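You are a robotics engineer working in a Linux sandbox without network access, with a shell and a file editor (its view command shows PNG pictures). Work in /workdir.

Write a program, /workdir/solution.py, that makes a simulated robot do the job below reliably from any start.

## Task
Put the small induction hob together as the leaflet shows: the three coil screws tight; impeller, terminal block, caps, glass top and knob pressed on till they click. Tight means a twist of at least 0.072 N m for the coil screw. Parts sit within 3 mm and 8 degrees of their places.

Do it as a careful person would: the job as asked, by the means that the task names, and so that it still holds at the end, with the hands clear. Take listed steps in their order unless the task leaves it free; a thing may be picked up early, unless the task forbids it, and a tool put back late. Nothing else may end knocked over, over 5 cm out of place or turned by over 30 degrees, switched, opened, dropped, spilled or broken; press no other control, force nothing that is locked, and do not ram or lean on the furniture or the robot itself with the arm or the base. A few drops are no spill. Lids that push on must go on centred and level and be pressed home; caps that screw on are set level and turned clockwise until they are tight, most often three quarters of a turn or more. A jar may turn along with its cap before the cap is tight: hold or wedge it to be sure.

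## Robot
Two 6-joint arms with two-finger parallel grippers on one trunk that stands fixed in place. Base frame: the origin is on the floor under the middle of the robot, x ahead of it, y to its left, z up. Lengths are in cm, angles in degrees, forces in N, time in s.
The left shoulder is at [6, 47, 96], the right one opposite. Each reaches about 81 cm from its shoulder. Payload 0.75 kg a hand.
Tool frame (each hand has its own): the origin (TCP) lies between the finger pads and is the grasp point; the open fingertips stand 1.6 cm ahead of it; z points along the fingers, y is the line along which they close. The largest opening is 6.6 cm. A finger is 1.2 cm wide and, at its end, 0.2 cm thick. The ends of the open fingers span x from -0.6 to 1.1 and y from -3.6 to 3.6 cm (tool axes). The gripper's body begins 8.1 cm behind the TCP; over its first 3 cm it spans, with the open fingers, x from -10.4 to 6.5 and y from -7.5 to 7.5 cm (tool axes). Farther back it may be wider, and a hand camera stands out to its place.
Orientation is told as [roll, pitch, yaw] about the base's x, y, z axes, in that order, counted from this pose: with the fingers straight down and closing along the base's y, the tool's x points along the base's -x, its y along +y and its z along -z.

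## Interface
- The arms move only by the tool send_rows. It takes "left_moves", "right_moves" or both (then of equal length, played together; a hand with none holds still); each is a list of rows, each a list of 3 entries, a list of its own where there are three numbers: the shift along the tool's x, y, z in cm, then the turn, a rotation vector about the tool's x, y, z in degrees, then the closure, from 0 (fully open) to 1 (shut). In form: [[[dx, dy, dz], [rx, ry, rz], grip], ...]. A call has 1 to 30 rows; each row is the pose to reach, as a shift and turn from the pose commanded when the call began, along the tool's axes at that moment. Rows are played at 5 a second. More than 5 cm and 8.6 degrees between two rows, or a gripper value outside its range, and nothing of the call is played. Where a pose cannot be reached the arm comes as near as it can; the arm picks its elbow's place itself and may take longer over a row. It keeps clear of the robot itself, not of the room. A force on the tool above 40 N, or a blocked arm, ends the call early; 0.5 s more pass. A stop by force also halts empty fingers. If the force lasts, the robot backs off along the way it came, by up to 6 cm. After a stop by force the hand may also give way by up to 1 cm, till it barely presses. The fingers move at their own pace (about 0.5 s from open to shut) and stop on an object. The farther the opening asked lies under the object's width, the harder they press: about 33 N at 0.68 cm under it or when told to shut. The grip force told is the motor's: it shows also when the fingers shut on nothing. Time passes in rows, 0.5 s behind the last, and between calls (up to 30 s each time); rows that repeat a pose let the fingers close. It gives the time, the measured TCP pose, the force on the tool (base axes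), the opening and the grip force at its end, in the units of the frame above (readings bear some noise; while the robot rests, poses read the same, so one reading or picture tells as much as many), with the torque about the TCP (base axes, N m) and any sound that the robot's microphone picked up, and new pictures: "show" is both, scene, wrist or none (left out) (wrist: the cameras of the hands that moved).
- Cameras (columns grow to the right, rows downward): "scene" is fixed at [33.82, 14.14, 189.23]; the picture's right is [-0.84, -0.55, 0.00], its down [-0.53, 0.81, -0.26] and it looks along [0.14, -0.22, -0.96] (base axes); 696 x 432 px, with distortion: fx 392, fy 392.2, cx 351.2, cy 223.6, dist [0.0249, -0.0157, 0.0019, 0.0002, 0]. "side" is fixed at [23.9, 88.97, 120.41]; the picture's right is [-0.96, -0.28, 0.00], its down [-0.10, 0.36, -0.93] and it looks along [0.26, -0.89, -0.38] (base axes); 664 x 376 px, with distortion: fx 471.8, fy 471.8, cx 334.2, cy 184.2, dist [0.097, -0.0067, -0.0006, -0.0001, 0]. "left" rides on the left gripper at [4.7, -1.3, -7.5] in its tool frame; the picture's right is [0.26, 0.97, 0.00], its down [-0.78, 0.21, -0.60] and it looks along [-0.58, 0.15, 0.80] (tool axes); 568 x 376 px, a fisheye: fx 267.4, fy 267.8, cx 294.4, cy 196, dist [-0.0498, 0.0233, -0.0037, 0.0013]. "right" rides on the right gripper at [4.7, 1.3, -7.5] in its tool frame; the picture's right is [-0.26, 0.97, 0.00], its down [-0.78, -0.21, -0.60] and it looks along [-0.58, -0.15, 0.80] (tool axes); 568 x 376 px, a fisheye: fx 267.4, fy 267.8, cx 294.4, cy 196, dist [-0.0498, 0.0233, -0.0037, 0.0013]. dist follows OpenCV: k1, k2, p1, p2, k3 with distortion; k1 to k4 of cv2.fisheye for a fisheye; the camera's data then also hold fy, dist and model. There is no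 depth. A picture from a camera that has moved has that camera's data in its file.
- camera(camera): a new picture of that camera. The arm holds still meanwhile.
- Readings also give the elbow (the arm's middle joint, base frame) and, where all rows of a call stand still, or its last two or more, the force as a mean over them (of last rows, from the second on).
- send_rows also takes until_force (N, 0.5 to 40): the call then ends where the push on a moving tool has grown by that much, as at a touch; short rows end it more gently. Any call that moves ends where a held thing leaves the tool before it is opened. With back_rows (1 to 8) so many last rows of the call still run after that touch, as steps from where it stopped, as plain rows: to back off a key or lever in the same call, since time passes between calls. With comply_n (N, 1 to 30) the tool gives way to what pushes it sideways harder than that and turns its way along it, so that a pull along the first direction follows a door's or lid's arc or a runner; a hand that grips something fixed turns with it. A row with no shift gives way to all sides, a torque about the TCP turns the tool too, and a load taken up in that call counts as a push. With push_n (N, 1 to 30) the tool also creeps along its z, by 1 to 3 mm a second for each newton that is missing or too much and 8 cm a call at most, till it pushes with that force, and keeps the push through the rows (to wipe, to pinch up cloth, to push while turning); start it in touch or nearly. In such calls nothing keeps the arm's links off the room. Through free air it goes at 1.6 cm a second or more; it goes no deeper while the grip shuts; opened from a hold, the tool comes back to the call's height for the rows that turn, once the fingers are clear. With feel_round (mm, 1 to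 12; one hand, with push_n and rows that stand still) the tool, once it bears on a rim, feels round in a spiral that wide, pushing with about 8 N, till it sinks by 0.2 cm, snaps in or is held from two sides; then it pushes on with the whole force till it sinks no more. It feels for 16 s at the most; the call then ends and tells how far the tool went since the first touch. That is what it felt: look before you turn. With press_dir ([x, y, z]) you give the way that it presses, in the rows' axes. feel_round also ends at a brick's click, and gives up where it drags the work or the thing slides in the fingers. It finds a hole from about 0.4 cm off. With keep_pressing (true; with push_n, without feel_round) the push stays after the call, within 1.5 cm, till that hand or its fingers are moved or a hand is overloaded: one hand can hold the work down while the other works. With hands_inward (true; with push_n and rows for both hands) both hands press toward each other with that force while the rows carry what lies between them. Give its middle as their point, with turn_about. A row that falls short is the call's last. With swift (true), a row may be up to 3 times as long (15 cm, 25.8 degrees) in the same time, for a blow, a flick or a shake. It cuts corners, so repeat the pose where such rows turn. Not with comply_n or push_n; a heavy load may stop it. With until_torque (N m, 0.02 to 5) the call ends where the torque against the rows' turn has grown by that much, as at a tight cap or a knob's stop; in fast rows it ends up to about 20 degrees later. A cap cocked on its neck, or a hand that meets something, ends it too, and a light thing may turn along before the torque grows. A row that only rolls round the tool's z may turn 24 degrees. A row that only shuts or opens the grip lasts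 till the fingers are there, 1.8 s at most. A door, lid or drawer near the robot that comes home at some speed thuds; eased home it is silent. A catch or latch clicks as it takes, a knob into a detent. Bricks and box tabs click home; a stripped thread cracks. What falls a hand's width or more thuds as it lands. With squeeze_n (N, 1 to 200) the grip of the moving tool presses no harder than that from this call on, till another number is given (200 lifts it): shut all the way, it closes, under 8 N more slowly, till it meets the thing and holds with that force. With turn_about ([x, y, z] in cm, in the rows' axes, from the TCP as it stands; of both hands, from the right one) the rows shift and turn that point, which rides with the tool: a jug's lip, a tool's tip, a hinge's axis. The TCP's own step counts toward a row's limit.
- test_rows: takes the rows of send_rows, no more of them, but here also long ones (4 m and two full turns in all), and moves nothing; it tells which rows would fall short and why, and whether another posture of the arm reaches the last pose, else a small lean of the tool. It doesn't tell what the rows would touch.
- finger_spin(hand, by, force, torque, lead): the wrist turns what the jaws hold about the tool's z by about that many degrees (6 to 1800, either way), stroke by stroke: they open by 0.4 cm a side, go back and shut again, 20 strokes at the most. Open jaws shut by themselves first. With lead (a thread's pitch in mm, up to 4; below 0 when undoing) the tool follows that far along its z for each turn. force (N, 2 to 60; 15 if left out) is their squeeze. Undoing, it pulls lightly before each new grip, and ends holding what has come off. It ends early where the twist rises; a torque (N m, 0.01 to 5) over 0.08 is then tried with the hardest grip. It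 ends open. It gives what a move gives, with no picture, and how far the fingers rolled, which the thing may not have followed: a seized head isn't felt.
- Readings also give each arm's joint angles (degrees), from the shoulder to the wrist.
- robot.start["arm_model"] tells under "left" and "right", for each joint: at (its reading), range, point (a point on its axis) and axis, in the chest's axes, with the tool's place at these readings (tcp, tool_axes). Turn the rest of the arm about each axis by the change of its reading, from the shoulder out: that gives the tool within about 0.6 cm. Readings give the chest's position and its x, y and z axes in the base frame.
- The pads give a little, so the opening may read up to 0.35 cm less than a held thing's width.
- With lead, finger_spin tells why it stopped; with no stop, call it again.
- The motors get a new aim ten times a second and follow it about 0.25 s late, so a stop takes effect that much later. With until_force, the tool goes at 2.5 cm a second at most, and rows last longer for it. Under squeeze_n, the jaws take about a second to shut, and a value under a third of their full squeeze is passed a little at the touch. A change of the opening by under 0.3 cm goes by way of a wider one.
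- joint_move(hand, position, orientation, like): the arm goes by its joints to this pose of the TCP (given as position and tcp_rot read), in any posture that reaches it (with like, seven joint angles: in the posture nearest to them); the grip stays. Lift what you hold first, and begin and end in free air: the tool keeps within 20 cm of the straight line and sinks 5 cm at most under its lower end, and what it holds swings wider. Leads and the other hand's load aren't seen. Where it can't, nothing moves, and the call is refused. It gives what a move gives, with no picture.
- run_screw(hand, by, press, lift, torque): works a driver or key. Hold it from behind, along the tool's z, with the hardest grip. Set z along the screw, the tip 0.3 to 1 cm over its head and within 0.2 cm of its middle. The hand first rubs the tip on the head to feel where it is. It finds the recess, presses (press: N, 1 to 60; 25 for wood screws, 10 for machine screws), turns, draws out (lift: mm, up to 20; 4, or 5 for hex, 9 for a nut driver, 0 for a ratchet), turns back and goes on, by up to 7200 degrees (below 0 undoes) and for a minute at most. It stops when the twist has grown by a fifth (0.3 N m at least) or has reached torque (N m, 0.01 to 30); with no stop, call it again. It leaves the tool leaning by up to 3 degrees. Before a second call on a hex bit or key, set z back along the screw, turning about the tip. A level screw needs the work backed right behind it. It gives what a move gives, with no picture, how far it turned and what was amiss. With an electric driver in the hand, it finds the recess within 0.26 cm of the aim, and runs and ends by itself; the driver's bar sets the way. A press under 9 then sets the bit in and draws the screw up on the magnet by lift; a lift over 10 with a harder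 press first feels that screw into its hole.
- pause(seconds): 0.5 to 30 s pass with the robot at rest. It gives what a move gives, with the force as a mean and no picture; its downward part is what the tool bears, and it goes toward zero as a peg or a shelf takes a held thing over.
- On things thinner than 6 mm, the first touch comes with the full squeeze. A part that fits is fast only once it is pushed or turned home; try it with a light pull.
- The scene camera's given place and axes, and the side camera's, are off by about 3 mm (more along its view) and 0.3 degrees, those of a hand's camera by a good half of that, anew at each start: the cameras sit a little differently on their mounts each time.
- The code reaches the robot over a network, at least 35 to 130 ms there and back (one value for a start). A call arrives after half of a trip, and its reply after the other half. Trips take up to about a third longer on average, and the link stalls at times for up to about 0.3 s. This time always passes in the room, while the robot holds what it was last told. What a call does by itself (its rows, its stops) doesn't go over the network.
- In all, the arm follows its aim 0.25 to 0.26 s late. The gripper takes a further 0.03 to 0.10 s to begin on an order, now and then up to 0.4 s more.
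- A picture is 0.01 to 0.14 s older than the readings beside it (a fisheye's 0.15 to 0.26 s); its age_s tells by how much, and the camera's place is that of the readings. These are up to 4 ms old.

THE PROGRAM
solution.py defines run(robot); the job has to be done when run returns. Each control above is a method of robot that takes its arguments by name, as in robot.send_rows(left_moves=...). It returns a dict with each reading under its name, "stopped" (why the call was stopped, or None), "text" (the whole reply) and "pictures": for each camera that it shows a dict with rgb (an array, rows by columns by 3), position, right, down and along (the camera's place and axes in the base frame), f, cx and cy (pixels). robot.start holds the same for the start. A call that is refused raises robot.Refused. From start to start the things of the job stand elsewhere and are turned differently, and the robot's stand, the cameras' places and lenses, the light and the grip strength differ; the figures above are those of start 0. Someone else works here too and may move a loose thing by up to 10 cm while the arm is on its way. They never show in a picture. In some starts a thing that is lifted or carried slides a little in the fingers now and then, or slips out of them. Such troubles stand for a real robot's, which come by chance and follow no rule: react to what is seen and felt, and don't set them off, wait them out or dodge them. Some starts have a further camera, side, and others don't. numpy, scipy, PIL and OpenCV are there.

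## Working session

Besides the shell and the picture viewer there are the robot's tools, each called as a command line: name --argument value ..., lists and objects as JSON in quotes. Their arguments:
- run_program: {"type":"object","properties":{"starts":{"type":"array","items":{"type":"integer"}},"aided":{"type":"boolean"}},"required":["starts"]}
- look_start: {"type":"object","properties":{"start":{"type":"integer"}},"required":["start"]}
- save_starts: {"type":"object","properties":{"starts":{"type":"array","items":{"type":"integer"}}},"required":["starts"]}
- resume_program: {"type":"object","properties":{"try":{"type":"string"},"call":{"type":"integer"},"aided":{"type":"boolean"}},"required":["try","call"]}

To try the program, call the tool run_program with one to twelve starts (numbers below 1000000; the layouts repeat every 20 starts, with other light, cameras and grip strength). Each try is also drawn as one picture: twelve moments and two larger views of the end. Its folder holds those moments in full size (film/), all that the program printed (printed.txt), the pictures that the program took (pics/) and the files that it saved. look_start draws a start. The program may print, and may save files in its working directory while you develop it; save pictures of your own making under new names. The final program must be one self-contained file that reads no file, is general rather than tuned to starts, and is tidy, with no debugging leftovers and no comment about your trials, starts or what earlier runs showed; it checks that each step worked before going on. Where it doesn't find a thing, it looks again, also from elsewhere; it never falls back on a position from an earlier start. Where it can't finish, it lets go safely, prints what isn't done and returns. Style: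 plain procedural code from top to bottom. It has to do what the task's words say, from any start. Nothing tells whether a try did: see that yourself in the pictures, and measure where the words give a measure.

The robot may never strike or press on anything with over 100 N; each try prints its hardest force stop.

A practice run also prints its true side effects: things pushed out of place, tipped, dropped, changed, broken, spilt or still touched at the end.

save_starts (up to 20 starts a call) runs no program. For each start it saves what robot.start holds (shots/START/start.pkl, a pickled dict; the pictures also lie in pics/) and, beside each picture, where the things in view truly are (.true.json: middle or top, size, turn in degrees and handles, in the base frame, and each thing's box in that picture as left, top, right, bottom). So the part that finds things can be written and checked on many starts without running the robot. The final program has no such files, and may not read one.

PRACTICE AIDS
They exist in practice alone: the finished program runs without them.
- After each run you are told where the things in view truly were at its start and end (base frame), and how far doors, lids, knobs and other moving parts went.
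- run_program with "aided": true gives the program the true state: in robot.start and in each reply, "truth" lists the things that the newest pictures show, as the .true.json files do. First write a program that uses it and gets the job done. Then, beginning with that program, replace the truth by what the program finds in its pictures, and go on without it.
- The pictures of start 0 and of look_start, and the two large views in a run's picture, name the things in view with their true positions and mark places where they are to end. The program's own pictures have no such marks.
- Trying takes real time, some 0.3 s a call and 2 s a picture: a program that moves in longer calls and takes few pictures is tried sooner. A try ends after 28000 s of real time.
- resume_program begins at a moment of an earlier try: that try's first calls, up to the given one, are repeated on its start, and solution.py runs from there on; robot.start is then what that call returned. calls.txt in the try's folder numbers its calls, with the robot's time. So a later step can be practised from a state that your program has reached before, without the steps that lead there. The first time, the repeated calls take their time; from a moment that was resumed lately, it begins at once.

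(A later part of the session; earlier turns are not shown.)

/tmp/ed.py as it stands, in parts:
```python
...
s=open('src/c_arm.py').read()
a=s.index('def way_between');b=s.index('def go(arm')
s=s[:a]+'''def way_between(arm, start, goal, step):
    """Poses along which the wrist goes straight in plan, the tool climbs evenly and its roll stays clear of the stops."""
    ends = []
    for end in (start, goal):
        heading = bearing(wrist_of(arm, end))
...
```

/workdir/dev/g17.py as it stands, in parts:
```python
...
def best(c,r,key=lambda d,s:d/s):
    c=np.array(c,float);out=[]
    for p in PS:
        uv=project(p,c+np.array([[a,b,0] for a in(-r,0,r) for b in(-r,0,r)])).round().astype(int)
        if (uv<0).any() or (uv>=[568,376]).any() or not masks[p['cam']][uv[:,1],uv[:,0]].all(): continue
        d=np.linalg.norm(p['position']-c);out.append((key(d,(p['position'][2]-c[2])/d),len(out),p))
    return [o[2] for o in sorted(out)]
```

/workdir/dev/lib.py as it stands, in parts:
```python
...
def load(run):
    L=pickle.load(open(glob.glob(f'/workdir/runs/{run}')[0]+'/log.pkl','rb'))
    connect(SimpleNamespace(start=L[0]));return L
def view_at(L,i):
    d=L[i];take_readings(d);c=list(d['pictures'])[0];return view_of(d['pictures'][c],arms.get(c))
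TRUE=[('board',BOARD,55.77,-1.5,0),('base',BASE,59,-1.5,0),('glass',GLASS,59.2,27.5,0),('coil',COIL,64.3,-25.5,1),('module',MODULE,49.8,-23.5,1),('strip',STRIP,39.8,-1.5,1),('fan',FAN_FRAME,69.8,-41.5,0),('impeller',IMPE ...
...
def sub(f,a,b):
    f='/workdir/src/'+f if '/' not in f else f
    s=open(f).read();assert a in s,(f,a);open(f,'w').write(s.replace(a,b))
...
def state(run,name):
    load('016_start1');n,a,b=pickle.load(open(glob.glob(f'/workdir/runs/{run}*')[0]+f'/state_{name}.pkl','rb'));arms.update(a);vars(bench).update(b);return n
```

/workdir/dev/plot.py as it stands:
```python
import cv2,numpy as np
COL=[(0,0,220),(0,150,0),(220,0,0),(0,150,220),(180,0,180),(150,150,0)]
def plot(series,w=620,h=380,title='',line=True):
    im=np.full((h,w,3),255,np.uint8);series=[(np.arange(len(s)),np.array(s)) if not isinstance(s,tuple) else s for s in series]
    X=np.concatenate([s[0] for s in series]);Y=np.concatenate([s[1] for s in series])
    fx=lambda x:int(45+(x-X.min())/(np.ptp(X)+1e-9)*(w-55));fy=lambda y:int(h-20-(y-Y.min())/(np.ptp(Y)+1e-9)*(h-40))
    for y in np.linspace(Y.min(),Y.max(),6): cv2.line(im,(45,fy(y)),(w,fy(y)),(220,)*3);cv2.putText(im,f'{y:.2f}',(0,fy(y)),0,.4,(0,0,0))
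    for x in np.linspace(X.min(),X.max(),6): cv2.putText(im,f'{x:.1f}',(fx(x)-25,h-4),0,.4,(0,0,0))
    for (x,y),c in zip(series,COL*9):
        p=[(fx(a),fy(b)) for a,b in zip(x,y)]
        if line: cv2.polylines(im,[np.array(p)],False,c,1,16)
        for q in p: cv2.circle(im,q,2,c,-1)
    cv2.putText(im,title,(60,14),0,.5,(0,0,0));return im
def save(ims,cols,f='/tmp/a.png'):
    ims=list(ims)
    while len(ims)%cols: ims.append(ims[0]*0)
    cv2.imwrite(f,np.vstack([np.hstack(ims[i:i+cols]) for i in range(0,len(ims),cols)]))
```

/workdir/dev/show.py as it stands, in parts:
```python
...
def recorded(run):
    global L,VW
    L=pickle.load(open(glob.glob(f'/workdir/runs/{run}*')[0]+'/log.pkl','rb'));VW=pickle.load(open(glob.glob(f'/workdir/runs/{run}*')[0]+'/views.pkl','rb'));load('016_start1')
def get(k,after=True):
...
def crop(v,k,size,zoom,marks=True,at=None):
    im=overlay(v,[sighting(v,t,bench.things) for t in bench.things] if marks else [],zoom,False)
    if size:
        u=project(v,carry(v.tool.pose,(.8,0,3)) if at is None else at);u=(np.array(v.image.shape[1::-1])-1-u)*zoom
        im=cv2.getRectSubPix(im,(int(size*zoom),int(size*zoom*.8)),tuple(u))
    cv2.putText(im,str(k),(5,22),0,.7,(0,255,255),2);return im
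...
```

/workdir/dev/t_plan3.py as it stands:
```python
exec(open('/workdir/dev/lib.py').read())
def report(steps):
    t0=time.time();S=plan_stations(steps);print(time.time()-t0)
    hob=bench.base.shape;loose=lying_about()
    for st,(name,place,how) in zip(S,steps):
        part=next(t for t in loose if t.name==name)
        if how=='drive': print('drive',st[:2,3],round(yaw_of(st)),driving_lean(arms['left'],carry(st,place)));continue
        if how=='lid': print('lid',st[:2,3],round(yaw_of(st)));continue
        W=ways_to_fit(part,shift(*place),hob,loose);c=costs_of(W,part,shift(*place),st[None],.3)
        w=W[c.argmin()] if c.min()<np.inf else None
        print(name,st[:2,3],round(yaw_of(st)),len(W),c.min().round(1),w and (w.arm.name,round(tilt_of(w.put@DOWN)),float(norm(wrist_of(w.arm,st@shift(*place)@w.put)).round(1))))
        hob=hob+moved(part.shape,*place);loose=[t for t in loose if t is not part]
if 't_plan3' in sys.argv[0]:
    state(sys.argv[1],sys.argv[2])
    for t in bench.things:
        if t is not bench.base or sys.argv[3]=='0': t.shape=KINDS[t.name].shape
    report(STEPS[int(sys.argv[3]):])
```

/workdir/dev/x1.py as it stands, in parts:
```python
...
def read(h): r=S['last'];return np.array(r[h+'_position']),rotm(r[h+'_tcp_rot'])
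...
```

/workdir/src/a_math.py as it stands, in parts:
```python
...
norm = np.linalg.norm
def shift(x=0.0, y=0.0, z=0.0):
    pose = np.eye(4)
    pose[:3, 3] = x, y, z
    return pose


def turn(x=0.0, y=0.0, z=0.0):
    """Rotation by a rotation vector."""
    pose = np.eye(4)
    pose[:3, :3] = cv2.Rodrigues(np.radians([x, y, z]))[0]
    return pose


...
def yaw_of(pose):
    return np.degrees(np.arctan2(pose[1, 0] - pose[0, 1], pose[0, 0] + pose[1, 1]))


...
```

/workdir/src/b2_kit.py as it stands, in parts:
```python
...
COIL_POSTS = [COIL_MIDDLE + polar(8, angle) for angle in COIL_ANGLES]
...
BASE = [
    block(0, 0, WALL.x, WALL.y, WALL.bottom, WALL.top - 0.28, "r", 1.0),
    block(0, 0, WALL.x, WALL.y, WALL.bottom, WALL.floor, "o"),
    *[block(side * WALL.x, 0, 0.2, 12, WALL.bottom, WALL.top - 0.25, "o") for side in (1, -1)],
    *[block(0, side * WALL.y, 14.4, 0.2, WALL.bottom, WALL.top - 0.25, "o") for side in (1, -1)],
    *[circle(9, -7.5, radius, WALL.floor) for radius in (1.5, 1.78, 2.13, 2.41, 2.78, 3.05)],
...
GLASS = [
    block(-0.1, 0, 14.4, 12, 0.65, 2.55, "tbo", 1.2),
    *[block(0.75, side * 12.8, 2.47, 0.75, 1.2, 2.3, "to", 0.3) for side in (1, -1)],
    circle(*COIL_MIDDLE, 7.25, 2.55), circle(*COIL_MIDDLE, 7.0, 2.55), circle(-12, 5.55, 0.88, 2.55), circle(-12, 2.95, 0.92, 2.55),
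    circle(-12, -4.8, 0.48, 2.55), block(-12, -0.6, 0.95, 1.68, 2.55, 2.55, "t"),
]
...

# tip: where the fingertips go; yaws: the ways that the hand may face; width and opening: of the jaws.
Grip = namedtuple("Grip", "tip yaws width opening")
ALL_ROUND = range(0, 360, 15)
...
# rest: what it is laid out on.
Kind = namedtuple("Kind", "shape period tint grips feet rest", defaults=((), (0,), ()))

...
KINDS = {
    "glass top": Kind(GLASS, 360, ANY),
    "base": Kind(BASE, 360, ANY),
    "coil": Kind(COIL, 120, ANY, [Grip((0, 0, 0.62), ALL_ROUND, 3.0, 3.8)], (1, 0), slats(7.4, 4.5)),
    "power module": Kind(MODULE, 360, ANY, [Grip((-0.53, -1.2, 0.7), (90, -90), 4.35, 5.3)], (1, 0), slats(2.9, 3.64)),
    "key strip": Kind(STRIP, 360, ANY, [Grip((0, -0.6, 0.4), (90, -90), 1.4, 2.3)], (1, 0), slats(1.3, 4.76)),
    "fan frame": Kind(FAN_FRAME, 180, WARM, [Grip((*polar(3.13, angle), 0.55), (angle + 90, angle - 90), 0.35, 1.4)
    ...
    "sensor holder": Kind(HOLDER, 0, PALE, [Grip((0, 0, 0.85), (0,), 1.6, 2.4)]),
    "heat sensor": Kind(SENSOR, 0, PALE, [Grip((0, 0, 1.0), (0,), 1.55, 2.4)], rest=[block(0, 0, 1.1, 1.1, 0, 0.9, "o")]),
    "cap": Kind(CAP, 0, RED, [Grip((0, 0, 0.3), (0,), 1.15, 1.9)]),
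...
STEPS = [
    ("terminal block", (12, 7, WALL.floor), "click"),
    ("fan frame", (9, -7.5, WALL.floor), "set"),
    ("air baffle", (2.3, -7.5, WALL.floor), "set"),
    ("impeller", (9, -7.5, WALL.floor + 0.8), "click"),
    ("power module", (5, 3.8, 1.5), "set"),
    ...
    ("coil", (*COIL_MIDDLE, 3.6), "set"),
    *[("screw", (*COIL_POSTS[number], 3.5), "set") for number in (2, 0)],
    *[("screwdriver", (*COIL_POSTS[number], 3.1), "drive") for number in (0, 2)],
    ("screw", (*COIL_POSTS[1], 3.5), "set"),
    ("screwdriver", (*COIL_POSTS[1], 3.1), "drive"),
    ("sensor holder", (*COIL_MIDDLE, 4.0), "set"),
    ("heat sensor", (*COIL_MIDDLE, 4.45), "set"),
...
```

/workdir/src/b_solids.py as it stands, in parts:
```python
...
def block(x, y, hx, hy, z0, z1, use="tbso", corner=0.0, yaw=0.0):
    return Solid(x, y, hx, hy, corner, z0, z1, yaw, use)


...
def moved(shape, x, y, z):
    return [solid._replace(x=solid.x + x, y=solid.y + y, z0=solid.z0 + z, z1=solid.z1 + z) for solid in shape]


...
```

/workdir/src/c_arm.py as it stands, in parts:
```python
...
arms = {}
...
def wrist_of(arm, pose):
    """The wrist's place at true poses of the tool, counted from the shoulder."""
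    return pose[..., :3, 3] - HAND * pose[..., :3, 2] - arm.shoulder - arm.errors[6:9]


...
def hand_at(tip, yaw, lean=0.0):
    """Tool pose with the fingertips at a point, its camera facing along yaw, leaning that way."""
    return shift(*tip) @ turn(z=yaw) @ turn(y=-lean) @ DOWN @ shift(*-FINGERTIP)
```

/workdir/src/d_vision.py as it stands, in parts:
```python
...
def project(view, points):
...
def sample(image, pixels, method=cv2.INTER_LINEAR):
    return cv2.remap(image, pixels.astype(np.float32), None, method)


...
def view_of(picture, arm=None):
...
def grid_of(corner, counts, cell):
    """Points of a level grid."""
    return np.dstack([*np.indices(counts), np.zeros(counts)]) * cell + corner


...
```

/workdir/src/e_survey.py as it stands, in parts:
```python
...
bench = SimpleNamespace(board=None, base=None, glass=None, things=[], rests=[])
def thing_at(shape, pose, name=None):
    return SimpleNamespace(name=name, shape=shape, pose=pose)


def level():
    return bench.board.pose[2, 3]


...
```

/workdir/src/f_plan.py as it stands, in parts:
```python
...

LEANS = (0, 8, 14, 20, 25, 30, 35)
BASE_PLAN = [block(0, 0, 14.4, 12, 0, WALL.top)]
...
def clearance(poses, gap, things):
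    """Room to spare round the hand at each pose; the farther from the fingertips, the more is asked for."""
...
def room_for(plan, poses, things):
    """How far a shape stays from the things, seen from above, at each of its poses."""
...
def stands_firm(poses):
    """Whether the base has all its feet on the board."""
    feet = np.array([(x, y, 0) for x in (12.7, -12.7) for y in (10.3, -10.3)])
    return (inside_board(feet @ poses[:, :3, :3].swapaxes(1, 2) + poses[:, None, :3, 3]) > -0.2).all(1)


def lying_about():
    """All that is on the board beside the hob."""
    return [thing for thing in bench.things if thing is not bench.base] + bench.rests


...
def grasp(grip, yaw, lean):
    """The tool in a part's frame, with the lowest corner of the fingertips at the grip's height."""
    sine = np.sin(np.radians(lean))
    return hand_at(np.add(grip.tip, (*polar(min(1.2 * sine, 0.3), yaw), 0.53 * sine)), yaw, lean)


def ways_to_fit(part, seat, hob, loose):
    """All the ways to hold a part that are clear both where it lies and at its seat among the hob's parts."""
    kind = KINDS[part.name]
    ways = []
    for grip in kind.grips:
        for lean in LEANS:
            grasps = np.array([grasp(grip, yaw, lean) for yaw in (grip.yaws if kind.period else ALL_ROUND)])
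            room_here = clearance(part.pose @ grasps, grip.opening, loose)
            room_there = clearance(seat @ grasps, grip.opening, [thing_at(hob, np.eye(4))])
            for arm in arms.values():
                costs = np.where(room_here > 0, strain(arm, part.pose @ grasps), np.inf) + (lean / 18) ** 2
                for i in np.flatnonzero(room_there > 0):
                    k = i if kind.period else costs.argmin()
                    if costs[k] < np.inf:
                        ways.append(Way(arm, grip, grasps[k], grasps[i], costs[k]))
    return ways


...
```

```bash
cd /workdir && cat > dev/t_lid.py <<'E'
exec(open('/workdir/dev/lib.py').read())
state('020','glass');bench.things=[t for t in bench.things if t.name in('base','glass top','screwdriver','knob')]
bench.base.shape=BASE+sum([moved(KINDS[s[0]].shape,*s[1]) for s in STEPS if s[2]!='drive'],[])
for t in bench.things+bench.rests: print(t.name,t.pose[:3,3],round(yaw_of(t.pose)))
others=[t for t in lying_about() if t is not bench.glass]
print(bench.board.pose[:3,3],bench.home[:3,3])
B=np.array([shift(x,y,level())@turn(z=a) for x in np.arange(55,65,1) for y in np.arange(-9,0,.5) for a in range(-20,25,5)])
B=B[stands_firm(B)&(room_for(BASE_PLAN,B,others)>.5)]
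print(len(B),np.array([[*b[:2,3],yaw_of(b)] for b in B if b[1,3]<-6]))
G=np.array([shift(x,y,level())@turn(z=a) for x in np.arange(44,62,1) for y in np.arange(16,32,1) for a in range(-60,20,5)])
G=G[room_for(GLASS[:3],G,others)>.8]
leans=range(25,55,5)
H=lambda side,l: hand_at((.75,side*(13.3-.9*np.tan(np.radians(min(l,35)))),.85),-side*90,l)
st=lambda a,P: norm(wrist_of(arms[a],P),axis=-1)
for b in B[B[:,1,3]<-6]:
    base=thing_at(bench.base.shape,b)
    g=G[room_for(GLASS[:3],G,[thing_at(BASE_PLAN,b)])>.8]
    print(b[:2,3],yaw_of(b),len(g),'left',np.array([st('left',shift(z=8)@b@H(1,l)) for l in leans]))
    for l in leans:
        P=g@H(-1,l);s=np.maximum(st('right',P),st('right',shift(z=8)@P));k=np.argsort(s)[:200]
        c=clearance(P[k],6.3,[base]+others);k2=k[c>0]
        print('  ',l,s[k[0]].round(1),g[k[0]][:2,3],round(yaw_of(g[k[0]])),c[0].round(1),'|',len(k2) and (s[k2[0]].round(1),g[k2[0]][:2,3],round(yaw_of(g[k2[0]]))))
E
python dev/t_lid.py 2>&1 | head -70
```

```text
glass top [58.79 36.39 75.07] 0
base [58.56 -1.41 75.12] 0
screwdriver [39.44 38.09 75.07] -1
knob [ 40.51 -39.    75.07] 0
None [ 63.95 -25.36  76.08] 0
None [ 49.46 -23.41  76.09] 0
None [39.37 -1.48 76.13] 0
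None [ 46.5  -41.45  75.07] 0
None [ 40.51 -32.48  75.08] 0
None [ 40.44 -25.42  75.08] 0
None [ 40.49 -21.49  75.08] 0
None [ 40.48 -17.47  75.08] 0
[55.37 -1.41 75.07] [58.56 -1.41 75.12]
325 [[57.  -7.   0. ]
 [57.  -6.5  0. ]
 [58.  -7.   0. ]
 [58.  -6.5 -5. ]
 [58.  -6.5  0. ]
 [59.  -7.   0. ]
 [59.  -6.5 -5. ]
 [59.  -6.5  0. ]
 [60.  -7.  -5. ]
 [60.  -7.   0. ]
 [60.  -6.5 -5. ]
 [60.  -6.5  0. ]
 [61.  -7.  -5. ]
 [61.  -7.   0. ]
 [61.  -6.5 -5. ]
 [61.  -6.5  0. ]]
[57. -7.] 0.0 1009 left [61.12 60.21 59.36 58.53 57.8  57.16]
   25 62.3 [45. 20.] 5 -0.6 | (np.float64(64.0), array([53., 24.]), -35)
   30 61.1 [52. 23.] -30 -0.5 | (np.float64(62.8), array([53., 24.]), -45)
   35 59.5 [52. 23.] -30 -0.7 | (np.float64(62.3), array([54., 24.]), -50)
   40 57.9 [52. 23.] -30 -0.8 | (np.float64(60.9), array([54., 24.]), -50)
   45 56.6 [52. 23.] -30 -0.8 | (np.float64(59.7), array([54., 25.]), -45)
   50 55.4 [52. 23.] -30 -0.8 | (np.float64(60.0), array([55., 24.]), -55)
[57.  -6.5] 0.0 905 left [60.86 59.95 59.11 58.3  57.57 56.95]
   25 62.3 [45. 20.] 5 -0.6 | (np.float64(64.0), array([53., 24.]), -35)
   30 61.1 [45. 20.] 5 -0.7 | (np.float64(64.1), array([54., 25.]), -45)
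   35 60.1 [45. 20.] 5 -0.8 | (np.float64(63.7), array([55., 25.]), -50)
   40 59.0 [53. 23.] -25 -0.9 | (np.float64(62.2), array([55., 25.]), -50)
   45 57.7 [53. 23.] -25 -0.8 | (np.float64(60.9), array([55., 25.]), -50)
   50 56.5 [53. 23.] -25 -0.9 | 0
[58. -7.] 0.0 1009 left [61.97 61.06 60.23 59.41 58.69 58.06]
   25 62.3 [45. 20.] 5 -0.6 | (np.float64(64.0), array([53., 24.]), -35)
   30 61.1 [52. 23.] -30 -0.5 | (np.float64(62.8), array([53., 24.]), -45)
   35 59.5 [52. 23.] -30 -0.7 | (np.float64(62.3), array([54., 24.]), -50)
   40 57.9 [52. 23.] -30 -0.8 | (np.float64(60.9), array([54., 24.]), -50)
   45 56.6 [52. 23.] -30 -0.8 | (np.float64(59.7), array([54., 25.]), -45)
   50 55.4 [52. 23.] -30 -0.8 | (np.float64(60.0), array([55., 24.]), -55)
[58.  -6.5] -5.0 884 left [63.4  62.64 61.96 61.29 60.71 60.22]
   25 63.5 [53. 22.] -20 -0.6 | (np.float64(65.0), array([53., 25.]), -30)
   30 62.0 [53. 22.] -20 -0.9 | (np.float64(65.2), array([55., 25.]), -50)
   35 60.5 [53. 22.] -20 -0.8 | (np.float64(64.5), array([55., 27.]), -40)
   40 59.0 [53. 22.] -20 -1.0 | (np.float64(62.9), array([55., 27.]), -40)
   45 57.7 [53. 23.] -25 -0.8 | (np.float64(62.3), array([56., 26.]), -50)
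   50 56.5 [53. 23.] -25 -1.0 | (np.float64(61.3), array([56., 25.]), -55)
[58.  -6.5] 0.0 905 left [61.71 60.81 59.99 59.18 58.47 57.85]
   25 62.3 [45. 20.] 5 -0.5 | (np.float64(64.0), array([53., 24.]), -35)
   30 61.1 [45. 20.] 5 -0.6 | (np.float64(63.8), array([54., 25.]), -40)
   35 60.1 [45. 20.] 5 -0.7 | (np.float64(63.7), array([55., 25.]), -50)
   40 59.0 [53. 23.] -25 -0.8 | (np.float64(62.2), array([55., 25.]), -50)
   45 57.7 [53. 23.] -25 -0.8 | (np.float64(60.9), array([55., 25.]), -50)
   50 56.5 [53. 23.] -25 -1.1 | (np.float64(61.3), array([56., 25.]), -55)
[59. -7.] 0.0 1010 left [62.81 61.92 61.1  60.3  59.58 58.97]
   25 62.3 [45. 20.] 5 -0.6 | (np.float64(64.0), array([53., 24.]), -35)
   30 61.1 [52. 23.] -30 -0.5 | (np.float64(62.8), array([53., 24.]), -45)
   35 59.5 [52. 23.] -30 -0.7 | (np.float64(62.3), array([54., 24.]), -50)
   40 57.9 [52. 23.] -30 -0.8 | (np.float64(60.9), array([54., 24.]), -50)
   45 56.6 [52. 23.] -30 -0.8 | (np.float64(59.6), array([54., 24.]), -50)
```

```bash
cd /workdir && cat > dev/t_lid.py <<'E'
exec(open('/workdir/dev/lib.py').read())
from scipy.optimize import differential_evolution as de
state('020','glass');bench.things=[t for t in bench.things if t.name in('base','glass top','screwdriver','knob')]
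full=[block(0,0,14.5,12,.85,5.0)]+sum([moved(KINDS[s[0]].shape,*s[1]) for s in STEPS if s[0] in('key strip','spring','heat sensor','cap')],[])
others=[t for t in lying_about() if t is not bench.glass]
print([a.errors[6:9] for a in arms.values()])
def H(side,l,c=0,w=0): return shift(.75,side*12.9,1.75)@turn(y=-c)@hand_at((0,0,0),-side*90+w,l)@shift(z=.55)
st=lambda a,P: norm(wrist_of(arms[a],P),axis=-1)
BP=[block(0,0,14.5,12,0,5)];GP=[block(0,0,14.5,12,0,2.6),*GLASS[1:3]]
rng=np.random.default_rng(0)
for yb in (0,8):
  B=np.array([shift(x,y,level())@turn(z=yb) for x in np.arange(55,60,.2) for y in np.arange(-9,0,.2)])
  B=B[room_for(BP,B,[o for o in others if o.pose[2,3]+max(s.z1 for s in o.shape)>level()+.7])>.4];b=B[(B[:,0,3]*.5+B[:,1,3]).argmin()]
  print('base',b[:2,3],yb,'left',np.array([st('left',shift(z=5)@b@H(1,l)) for l in (30,40,50,60)]),st('left',shift(z=5)@b@H(1,45,0,15)),'right',np.array([st('right',shift(z=5)@b@H(-1,l)) for l in (20,30,40,50)]))
  base=thing_at(full,b)
  for cm,wm in (0,0),(0,15),(10,15):
   for lo,hi in ((-70,-20),(-20,15)):
    lo_=np.array([43,16,lo,15,-cm,-wm]);hi_=np.array([60,30,hi,55,cm,wm]);X=rng.uniform(lo_,hi_,(1500,6))
    for it in range(14):
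      g=np.array([shift(x[0],x[1],level())@turn(z=x[2]) for x in X]);P=g@np.array([H(-1,*x[3:]) for x in X])
      r=room_for(GP,g,others+[thing_at(BP,b)]);c=clearance(P,6.3,[base]+others+[bench.board]);s=st('right',P)
      f=s+8*np.maximum(.6-r,0)+8*np.maximum(-c,0);k=np.argsort(f)[:30];best=(X[k[0]],s[k[0]],r[k[0]],c[k[0]])
      X=np.vstack([X[k],np.clip(np.repeat(X[k],10,0)+rng.normal(size=(300,6))*(hi_-lo_)*.12*.78**it,lo_,hi_)])
    print(' ',cm,wm,best[0],np.array(best[1:]))
E
time python dev/t_lid.py 2>&1 | head -70
```

```text
[array([ 0.37, -0.  , -0.04]), array([-0.33, -0.02,  0.04])]
base [55.6 -7. ] 0 left [58.86 57.22 55.96 55.14] 53.45950112677589 right [54.82 53.55 52.56 51.9 ]
  0 0 [ 53.28  24.5  -47.7   46.92   0.     0.  ] [59.   0.6  0. ]
  0 0 [ 52.35  23.35 -20.    24.44   0.     0.  ] [64.1   0.62  0.01]
  0 15 [ 53.18  24.45 -47.32  53.87   0.    -9.95] [58.78  0.6   0.03]
  0 15 [ 54.78  30.   -19.89  47.65   0.   -15.  ] [63.83  0.63  0.  ]
  10 15 [ 53.36  24.53 -47.73  54.06  10.     7.94] [57.77  0.63  0.02]
  10 15 [ 51.91  21.96 -20.    25.31  10.     2.97] [61.59  0.68  0.  ]
base [57.  -5.6] 8 left [56.63 54.64 53.07 51.99] 51.08351956733049 right [59.29 58.47 57.88 57.56]
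  0 0 [ 53.81  25.61 -42.32  46.92   0.     0.  ] [59.57  0.61  0.01]
  0 0 [ 52.7   24.3  -20.    24.55   0.     0.  ] [65.02  0.61 -0.  ]
  0 15 [ 55.95  25.54 -54.66  55.     0.    13.53] [59.61  0.61  0.01]
  0 15 [ 54.28  28.63 -20.    39.91   0.   -14.34] [64.36  0.62  0.02]
  10 15 [ 53.96  25.68 -43.05  54.14   9.92   2.53] [58.68  0.62  0.02]
  10 15 [ 52.69  24.25 -20.    26.88   6.78 -10.86] [63.26  0.63  0.  ]
real	0m46.273s
user	0m56.616s
sys	0m1.393s
```

```bash
cd /workdir && python - <<'E'
s=open('dev/t_lid.py').read()
s=s.replace("for cm,wm in (0,0),(0,15),(10,15):\n   for lo,hi in ((-70,-20),(-20,15)):","for dy in (2.5,30):\n   cm=wm=0;bench.things[2].pose=shift(39.44,38.1+dy,level())\n   for lo,hi,lm in ((-70,-20,55),(-70,-20,40),(-20,15,55)):").replace("hi,55,cm","hi,lm,cm").replace("[43,16,lo","[42.5,16,lo").replace("(0,8)","(0,)")
open('dev/t_lid.py','w').write(s)
E
time python dev/t_lid.py 2>&1 | head -70
```

```text
[array([ 0.37, -0.  , -0.04]), array([-0.33, -0.02,  0.04])]
base [55.6 -7. ] 0 left [58.86 57.22 55.96 55.14] 53.45950112677589 right [54.82 53.55 52.56 51.9 ]
  0 0 [ 50.51  24.36 -47.93  54.78   0.     0.  ] [56.21  0.61  0.  ]
  0 0 [ 50.46  24.35 -47.45  40.     0.     0.  ] [59.18  0.6   0.  ]
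  0 0 [42.5  22.27 -1.73 24.35  0.    0.  ] [60.51  0.6   0.  ]
  0 0 [ 42.5   22.98 -28.37  55.     0.     0.  ] [49.61  0.61  0.04]
  0 0 [ 42.5   22.8  -26.69  39.99   0.     0.  ] [52.84  0.6   0.03]
  0 0 [ 42.5   26.83 -20.    46.92   0.     0.  ] [55.05   inf  0.  ]
real	0m23.019s
user	0m23.700s
sys	0m0.723s
```

```bash
cd /workdir && cat > /tmp/m.py <<'E'
exec(open('/workdir/dev/lib.py').read())
ims=[]
for s in range(20):
    st=pickle.load(open(f'/workdir/shots/{s}/start.pkl','rb'));v=view_of(st['pictures']['scene'])
    g=grid_of((15,-75,74.5),(160,300),.5)
    im=(sample(v.image,project(v,g))*128).clip(0,255).astype(np.uint8)[::-1,::-1,::-1].copy();cv2.putText(im,str(s),(3,15),0,.5,(0,255,255),1);ims.append(im)
save(ims,4)
E
python /tmp/m.py
```

```text
(no output)
```

View /tmp/a.png

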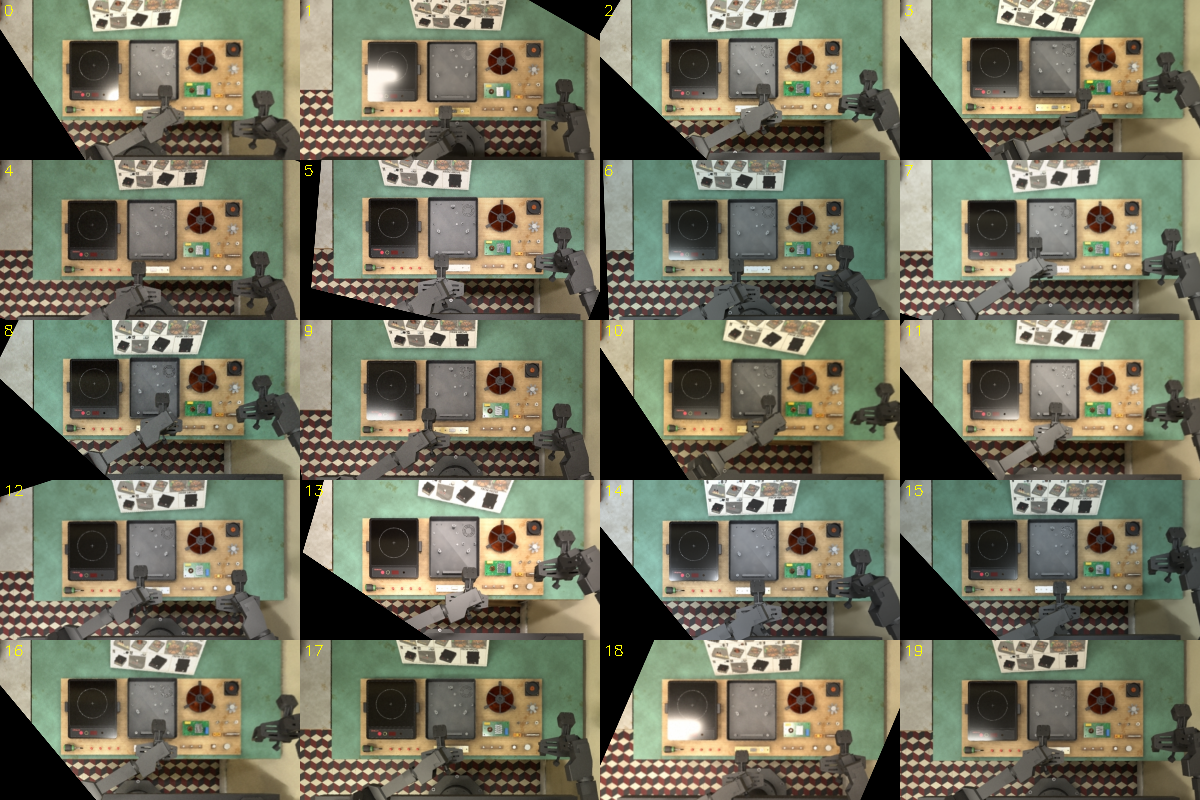

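```bash
cd /workdir
cat dev/x6.py dev/t_cal2.py dev/t_find.py dev/x4.py; cat runs/027_start18/notes.txt | cut -c1-150 | head -60; ls dev/data
```

```text
RESUME='/workdir/runs/023_start18/state_at9.pkl'
def main():
    for h,c in (('left',(48,11)),('right',(48,-8))):
        a=arms[h];a.grip=0.0;head=bearing(np.array(c)-a.shoulder[:2])
        travel({h:hand_at((*c,level()+10),head)})
        for r,lean,z in [(r,0,10) for r in (-150,-100,-50,0,50,100,150)]+[(120,20,12),(60,25,11),(0,30,9),(-60,25,11),(-120,20,12),(0,-20,14)]:
            tip=np.array(c)+polar(lean*.2,head+r)
            go(a,within_reach(a,hand_at((*tip,level()+z),head+r,lean)));look(a)
exec(open('/workdir/dev/show.py').read())
recorded('026');V=[get(k) for k in range(len(VW))]
def resid(tag):
    R=[]
    for v in V:
        p=v.pose;ss=[sighting(v,t,bench.things) for t in bench.things];tip=shift(*tip_of(v.tool.pose)-(0,0,6))
        def arr(n): v.pose=tip@nudge(n)@inv(tip)@p
        n=adjust(ss,arr,(.3,.3,.3,.6,.6,.6));R.append(np.r_[n,support_of(ss)]);v.pose=p
    R=np.array(R);print(tag,'rms',np.sqrt((R[:13]**2).mean(0)),np.sqrt((R[13:]**2).mean(0)));return R
def fingers():
    for a in arms.values():
        v=[v for v in V if v.arm is a];ss=[finger_sighting(u) for u in v];P=[u.tool.pose for u in v]
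        def arr(n):
            for u,p in zip(v,P): u.tool.pose=p@nudge(n)
        print(a.name,a.errors,'fingers',adjust(ss,arr,(.3,.3,.3,.01,.01,.01),(5,4,3,2,2,1.5,1,1),np.zeros(6)),round(support_of(ss),2));arr(np.zeros(6))
fingers();resid("before")
fs=finger_sighting
for use in (1,0):
    if not use: finger_sighting=lambda v:(v,v.tool,np.zeros((0,6)))
    for w in (4,4,3,3,2,2,1.5,1),(2,1.5,1,1,1,1): print(calibrate(V,[bench.board,*bench.things],w))
    finger_sighting=fs;fingers();R=resid('after');print(level(),bench.base.pose[:3,3])
exec(open('/workdir/dev/lib.py').read())
for st in sys.argv[1:]:
    L=load('016_start'+st);V=[view_at(L,i) for i,d in enumerate(L) if i and d['pictures']];t=time.time()
    bench.board=find_board(V[0]);V=V[1:]
    align_arms(V)
    bench.board.pose=best_match(BOARD,V,bench.board.pose[:3,3],2.5,yaw_of(bench.board.pose)+np.arange(-1.5,1.6,.5),.3)[1]
    T=find_all(list(KINDS)[:3],V);print([round(x.sureness,2) for x in T],round(time.time()-t,1))
    for w in((5,5,4,4,3,3,2,2,1.5,1.5,1),(2,2,1.5,1.5,1,1,1)): s1=calibrate(V,[bench.board]+T,w)
    T=find_all([n for n in KINDS for _ in range(max(1,sum(s[0]==n for s in STEPS)))],V)
    s2=calibrate(V,[bench.board]+T,(2,1.5,1,1))
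    D=shift(59,-1.5,75.2)@inv(T[1].pose)
    print(st,round(s1,2),round(s2,2),round(time.time()-t,1),' | '.join(f"{x.name[:8]} {x.sureness:.2f} {' '.join('%.1f'%k for k in six_of(D@x.pose)[[0,1,5] if KINDS[x.name].period else [0,1]])}" for x in T))
    W=blank_out(V,T);print('   next best',[f"{find(n,W,bench.board.pose[:3,3],(20,46))[0]:.2f}" for n in KINDS])
    pickle.dump(({h:a.errors for h,a in arms.items()},[(x.name,x.pose) for x in T]),open(f'/workdir/dev/data/found{st}.pkl','wb'))
def raw(a,q,n=3):
    C=forward(a,q);s=six_of(inv(a.command)@C).round(2)
    r=link.robot.send_rows(**{a.name+'_moves':[[(s[:3]*k).tolist(),(s[3:]*k).tolist(),a.grip] for k in [.5]+[1]*n]});a.command=a.command@nudge(s);take_readings(r)
    if r['stopped']: raise Setback(r['stopped'])
def run(robot):
    connect(Spy(robot));a=arms['right']
    try:
        a.grip=1.
        for x in (60,44):
            go(a,hand_at((x,-51,79),0));go(a,hand_at((x,-51,75),0))
            for z in np.arange(74.7,72,-.3):
                go(a,hand_at((x,-51,z),0))
                if miss(a,aimed(a))[2]>.45: break
            say(a);q=a.q.copy();TAG[0]='k'
            for d in [(0,.5,.5,0,0),(0,1.2,1,0,0),(0,2,1.5,0,0),(0,2,2.3,0,0),(0,2,1.5,0,0),(0,2,.7,0,0),(0,2,1.5,0,0),(0,2,1.5,0,1.5),(0,2,1.5,0,-1.5),(0,2,1.5,0,0),(1,2,1.5,0,0),(1,2,1.5,2,0),(0,2,1.5,0,0),(-1,2,1.5,0,0),(-1,2,1.5,-2,0),(0,2,1.5,0,0),(0,1,1,0,0),(0,0,0,0,0),(0,-1,-.5,0,0)]:
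                raw(a,q+(*d,0))
            TAG[0]='';go(a,hand_at((x,-51,79),0))
    finally: pickle.dump(LOG,open('log.pkl','wb'))
726 v1 confirm base 0.73 [-0.02  0.06 -0.06 -0.08  0.06 -0.13]
732 v1 slide [53.7   2.53 89.8 ] [53.71  2.79 90.54] [-0.18  0.2  -0.04  0.19  0.13  0.03] [ 2.2  -4.52 -2.31 -3.97]
733 v1 slide [53.66 -0.03 90.15] [53.62  0.26 90.32] [-0.08  0.3  -0.04 -0.    0.25  0.02] [ 1.83 -4.43 -2.13 -3.89]
734 v1 slide [53.63 -1.73 90.14] [53.56 -1.42 90.17] [-0.08  0.32 -0.05 -0.07  0.29  0.04] [ 1.77 -4.28 -2.43 -3.76]
738 v1 ---- cap left 14
747 v2 refit cap 0.94 [-0.12 -0.03 -0.   -0.   -0.    0.  ]
752 v2 at grasp [-0.    0.04  0.01] [-2.8  3.3  1.6]
753 v2 closed [ 0.07 -0.18  0.13] 1.1
760 v3 in hand 0.62 [-0.29  0.02 -0.05 -0.01  0.08  0.  ]
760 v3 confirm base 0.73 [ 0.1  -0.09  0.06 -0.05  0.13  0.32]
762 v4 in hand 0.78 [-0.01  0.   -0.    0.    0.06  0.  ]
762 v4 confirm base 0.73 [-0.    0.    0.08 -0.15  0.16  0.  ]
768 v4 down 1.0 [-0.1   0.03  0.85] [-0.7  1.1  2.5]
769 v4 down 0.7 [-0.09  0.04  0.6 ] [0.5 0.  3.3]
771 v4 down 0.4 [-0.06 -0.01  0.51] [ 1.  -0.1  3.5]
772 v4 down 0.15 [-0.02 -0.02  0.29] [ 1.1 -2.1  2.5]
774 v4 down -0.1 [-0.01 -0.02  0.06] [-0.9  1.   4. ]
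775 v5 press 5 [44.43  0.42 77.39] [-3.   3.9 10.8] 1
775 v5 seated [ 0.05 -0.06 -0.07]
780 v6 confirm base 0.74 [ 0.03  0.01  0.09 -0.05  0.16  0.01]
780 v6 refit cap 0.85 [-0.02 -0.    0.06 -0.46 -0.42  0.  ]
780 v6 ---- spring right 0
789 v7 refit spring 0.78 [-0.1  -0.24 -0.    0.   -0.   -0.  ]
794 v7 at grasp [-0.03 -0.01 -0.11] [ 0.6 -0.1  1.7]
796 v7 closed [-0.06 -0.03 -0.22] 1.1
802 v8 in hand 0.82 [ 0.    0.    0.   -0.01 -0.08 -0.  ]
802 v8 confirm base 0.87 [ 0.06  0.09  0.02 -0.    0.01  0.15]
805 v9 in hand 0.79 [ 0.   -0.   -0.   -0.01 -0.06  0.  ]
805 v9 confirm base 0.8 [ 0.03  0.05  0.01 -0.03 -0.01  0.19]
808 v9 down 1.0 [-0.13 -0.02  0.93] [-2.8 -2.3  1.9]
810 v9 down 0.7 [-0.01  0.01  0.73] [0.7 1.2 2. ]
811 v9 down 0.4 [-0.03 -0.11  0.27] [-4.  -3.6  1.1]
812 v9 down 0.15 [ 0.06 -0.04  0.16] [-0.3 -1.3  1.1]
814 v9 down -0.1 [ 0.11 -0.    0.13] [1.6 0.8 8.7]
815 v10 press 3 [ 48.23 -13.63  79.87] [-4.3 -2.5  9.7] 0
815 v10 seated [ 0.12 -0.    0.11]
820 v11 confirm base 0.78 [-0.02  0.02  0.02 -0.    0.01  0.01]
820 v11 refit spring 0.68 [ 0.   -0.04  0.27  0.8   0.67 -0.  ]
820 v11 ---- spring right 8
825 v12 refit spring 0.78 [-0.08 -0.21 -0.    0.    0.   -0.  ]
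830 v12 at grasp [ 0.05 -0.01  0.  ] [ 1.4 -0.7  1.6]
831 v12 closed [ 0.02  0.02 -0.04] 1.1
838 v13 in hand 0.75 [ 0.01  0.    0.   -0.01 -0.1   0.  ]
838 v13 confirm base 0.78 [-0.04 -0.08 -0.04 -0.04  0.06 -0.32]
841 v14 in hand 0.73 [-0.    0.    0.   -0.01 -0.13  0.  ]
841 v14 confirm base 0.75 [ 0.   -0.   -0.06 -0.06  0.07 -0.06]
843 v14 down 1.0 [0.02 0.03 1.04] [1.7 0.3 2.1]
845 v14 down 0.7 [0.01 0.02 0.75] [1.3 1.  2.9]
846 v14 down 0.4 [0.02 0.04 0.4 ] [ 0.4 -0.8  1. ]
847 v14 down 0.15 [0.02 0.04 0.13] [-0.1 -0.1  4.4]
849 v14 down -0.1 [0.05 0.06 0.13] [1. 0. 7.]
850 v15 press 3 [ 50.95 -13.43  80.09] [-2.5 -2.1  9.2] 0
850 v15 seated [0.05 0.06 0.12]
855 v16 confirm base 0.79 [ 0.02 -0.03 -0.01 -0.    0.04  0.06]
855 v16 refit spring 0.73 [ 0.01 -0.01  0.04 -0.59 -0.77  0.  ]
855 v16 ---- coil right 35
860 v17 refit coil 0.77 [-0.04 -0.05 -0.05  0.   -0.    0.07]
865 v17 at grasp [0.11 0.07 0.03] [-7.8 -5.2  2.8]
866 v17 closed [0.28 0.13 0.05] 2.93
874 v18 in hand 0.72 [-0.15  0.    0.26 -0.49 10.42  0.46]
cal026.pkl
found1.pkl
found18.pkl
found2.pkl
poses.pkl
true0.pkl
true1.pkl
true10.pkl
true18.pkl
true2.pkl
true33.pkl
```

```bash
cd /workdir && cat > /tmp/e.py <<'E'
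exec(open('/workdir/dev/lib.py').read())
# kit
sub('b2_kit.py','''# tip: where the fingertips go; yaws: the ways that the hand may face; width and opening: of the jaws.
Grip = namedtuple("Grip", "tip yaws width opening")''','''# tip: where the fingertips go; yaws: the ways that the hand may face (None: the part may be turned at will);
# width and opening: of the jaws; lean: how far the hand may lean.
Grip = namedtuple("Grip", "tip yaws width opening lean", defaults=(35,))''')
s=open('src/b2_kit.py').read().replace(', (0,), ',', None, ').replace('defaults=((), None, ())','defaults=((), (0,), ())');open('src/b2_kit.py','w').write(s)
sub('b2_kit.py','Grip((0, 0, 0.4), None, 2.9, 3.8)','Grip((0, 0, 0.4), ALL_ROUND, 2.9, 3.8)')
sub('b2_kit.py','None, 0.8, 1.5)','None, 0.8, 1.5, 14)')
sub('b2_kit.py','''    *[("screw", (*COIL_POSTS[number], 3.5), "set") for number in (2, 0)],
    *[("screwdriver", (*COIL_POSTS[number], 3.1), "drive") for number in (0, 2)],
    ("screw", (*COIL_POSTS[1], 3.5), "set"),
    ("screwdriver", (*COIL_POSTS[1], 3.1), "drive"),
''','''    *[("screw", (*COIL_POSTS[number], 3.5), "set") for number in (1, 0, 2)],
    *[("screwdriver", (*COIL_POSTS[number], 3.1), "drive") for number in (0, 2, 1)],
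''')
sub('f_plan.py','''        for lean in LEANS:
            grasps = np.array([grasp(grip, yaw, lean) for yaw in (grip.yaws if kind.period else ALL_ROUND)])''','''        for lean in LEANS[LEANS <= grip.lean]:
            grasps = np.array([grasp(grip, yaw, lean) for yaw in grip.yaws or ALL_ROUND])''')
sub('f_plan.py','k = i if kind.period else','k = i if grip.yaws else')
sub('f_plan.py','LEANS = (0, 8, 14, 20, 25, 30, 35)','LEANS = np.array([0, 8, 14, 20, 25, 30, 35])')
sub('f_plan.py','''    kind = KINDS[part.name]
    ways = []
    for grip in kind.grips:''','''    ways = []
    for grip in KINDS[part.name].grips:''')
E
python /tmp/e.py && grep -n "defaults" src/b2_kit.py && python dev/t_plan3.py 020 glass 0
```

```text
82:Grip = namedtuple("Grip", "tip yaws width opening lean", defaults=(35,))
87:Kind = namedtuple("Kind", "shape period tint grips feet rest", defaults=((), (0,), ()))
6.759052276611328
terminal block [56.32 -4.41] -180 4 1.1 ('right', 8, 54.5)
fan frame [54.31 -1.92] -90 17 3.5 ('right', 25, 55.7)
air baffle [54.31 -1.92] -90 14 1.6 ('right', 14, 56.2)
impeller [54.31 -1.92] -90 168 0.2 ('right', 8, 52.3)
power module [54.31 -1.92] -90 14 4.6 ('right', 30, 57.7)
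key strip [58.27 10.09] 0 16 1.0 ('left', 14, 51.9)
cap [58.27 10.09] 0 168 0.0 ('left', 0, 49.9)
cap [58.27 10.09] 0 100 1.1 ('left', 14, 55.9)
cap [55.78  7.59] 90 113 0.9 ('left', 14, 55.6)
cap [55.78  7.59] 90 33 0.1 ('left', 0, 54.9)
spring [53.31 -0.92] 90 147 0.0 ('right', 0, 54.6)
spring [53.31 -0.92] 90 154 0.2 ('right', 8, 53.9)
coil [53.31 -0.92] 90 37 4.9 ('right', 35, 56.5)
screw [53.31 -0.92] 90 72 0.9 ('right', 14, 55.7)
screw [53.81 -1.42] -90 72 0.8 ('right', 14, 55.2)
screw [53.81 -1.42] -90 72 2.6 ('right', 14, 58.2)
drive [55.77 10.09] -180 0.0
drive [55.77 10.09] -180 5.158010589830945
drive [53.28  7.58] 90 1.3111232808632578
sensor holder [54.32 -4.42] 90 168 3.2 ('right', 30, 56.0)
heat sensor [54.32 -4.42] 90 168 3.2 ('right', 30, 56.0)
```

```bash
cd /workdir && cat > /tmp/k.py <<'E'
exec(open('/workdir/dev/show.py').read())
ims=[]
for run in ('019','021','022','027','028'):
    recorded(run)
    for k in range(len(VW)):
        if VW[k]['hand']!='right' or VW[k]['board'] is None: continue
        try: v=get(k)
        except Exception as e: continue
        for nm,p in (('knob',(40.5,-39,76.3)),('sensor',(40.5,-32.5,76)),('holder',(52.5,-43.5,76))):
            d=norm(v.pose[:3,3]-p);u=project(v,np.array([[p]]))
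            if d<19 and sample(v.free,u)[0,0]>.9: ims.append((nm,d,crop(v,k,60,5,False,np.array(p))))
out=[]
for nm in('knob','sensor','holder'):
    c=sorted([i for i in ims if i[0]==nm],key=lambda i:i[1])[:4];print(nm,[round(i[1]) for i in c]);out+=[i[2] for i in c]
save(out,4)
E
python /tmp/k.py
```

```text
knob [13, 15, 18]
sensor [15]
holder [14, 14, 16]
```

View /tmp/a.png

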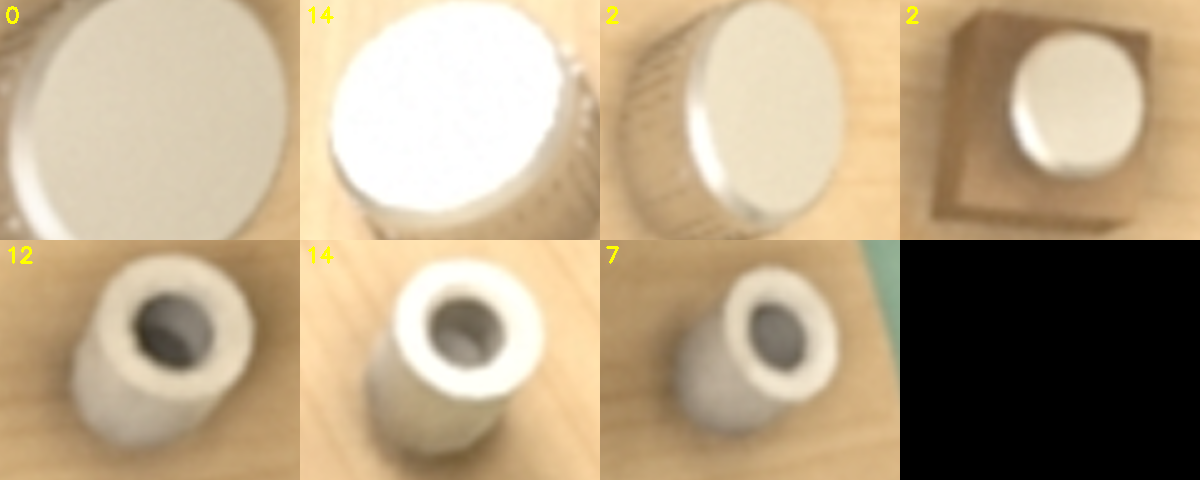

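```bash
cd /workdir && cat > /tmp/e.py <<'E'
exec(open('/workdir/dev/lib.py').read())
sub('b2_kit.py','Grip((0, 0, 0.4), ALL_ROUND, 2.9, 3.8)','Grip((0, 0, 0.4), None, 2.9, 3.8)')
E
python /tmp/e.py; cat > /tmp/p.py <<'E'
exec(open('/workdir/dev/t_plan3.py').read())
state('020','glass')
for t in bench.things: t.shape=KINDS[t.name].shape
bench.things=[t for t in bench.things if t.name in('base','glass top','screwdriver','knob','screw','coil','sensor holder','heat sensor')]
bench.things.sort(key=lambda t:norm((t.pose-bench.home)[:3,3]))
bench.base.shape=BASE+sum([moved(KINDS[s[0]].shape,*s[1]) for s in STEPS[:12]],[]);bench.base.pose=shift(53.3,-.9,level())@turn(z=90)
S=lambda n:("screw",(*COIL_POSTS[n],3.5),"set");D=lambda n:("screwdriver",(*COIL_POSTS[n],3.1),"drive")
for o in ([S(1),S(0),S(2),D(0),D(2),D(1)],[S(1),S(2),S(0),D(0),D(2),D(1)],[S(1),S(0),D(0),S(2),D(2),D(1)]):
    report([STEPS[12]]+o+STEPS[-2:])
E
python /tmp/p.py
```

```text
2.4146969318389893
coil [53.3 -0.9] 90 37 4.9 ('right', 35, 56.5)
screw [53.3 -0.9] 90 72 0.9 ('right', 14, 55.7)
screw [54.07 -4.42] -90 72 0.6 ('right', 8, 55.8)
screw [54.07 -4.42] -90 72 1.1 ('right', 14, 56.1)
drive [55.52 10.08] -180 0.0
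drive [55.52 10.08] -180 4.712622690578421
drive [53.53  7.58] 90 1.6714109994191813
sensor holder [54.07 -4.42] 90 168 3.2 ('right', 30, 55.8)
heat sensor [54.07 -4.42] 90 168 3.2 ('right', 30, 55.9)
2.3419854640960693
coil [53.3 -0.9] 90 37 4.9 ('right', 35, 56.5)
screw [53.3 -0.9] 90 72 0.9 ('right', 14, 55.7)
screw [54.07 -4.42] -90 72 1.1 ('right', 14, 56.1)
screw [54.07 -4.42] -90 72 0.6 ('right', 8, 55.8)
drive [55.52 10.08] -180 0.0
drive [55.52 10.08] -180 4.712622690578421
drive [53.53  7.58] 90 1.6714109994191813
sensor holder [54.07 -4.42] 90 168 3.2 ('right', 30, 55.8)
heat sensor [54.07 -4.42] 90 168 3.2 ('right', 30, 55.9)
2.395606517791748
coil [53.3 -0.9] 90 37 4.9 ('right', 35, 56.5)
screw [53.3 -0.9] 90 72 0.9 ('right', 14, 55.7)
screw [56.58 -6.91] -180 72 0.2 ('right', 8, 54.7)
drive [55.54  6.08] -180 0.0
screw [54.07 -4.42] -90 72 1.1 ('right', 14, 56.1)
drive [53.54  5.58] -90 0.0
drive [55.53  9.08] 0 0.0
sensor holder [54.07 -4.42] -90 168 1.8 ('right', 20, 56.3)
heat sensor [54.07 -4.42] -90 168 1.9 ('right', 20, 56.4)
```

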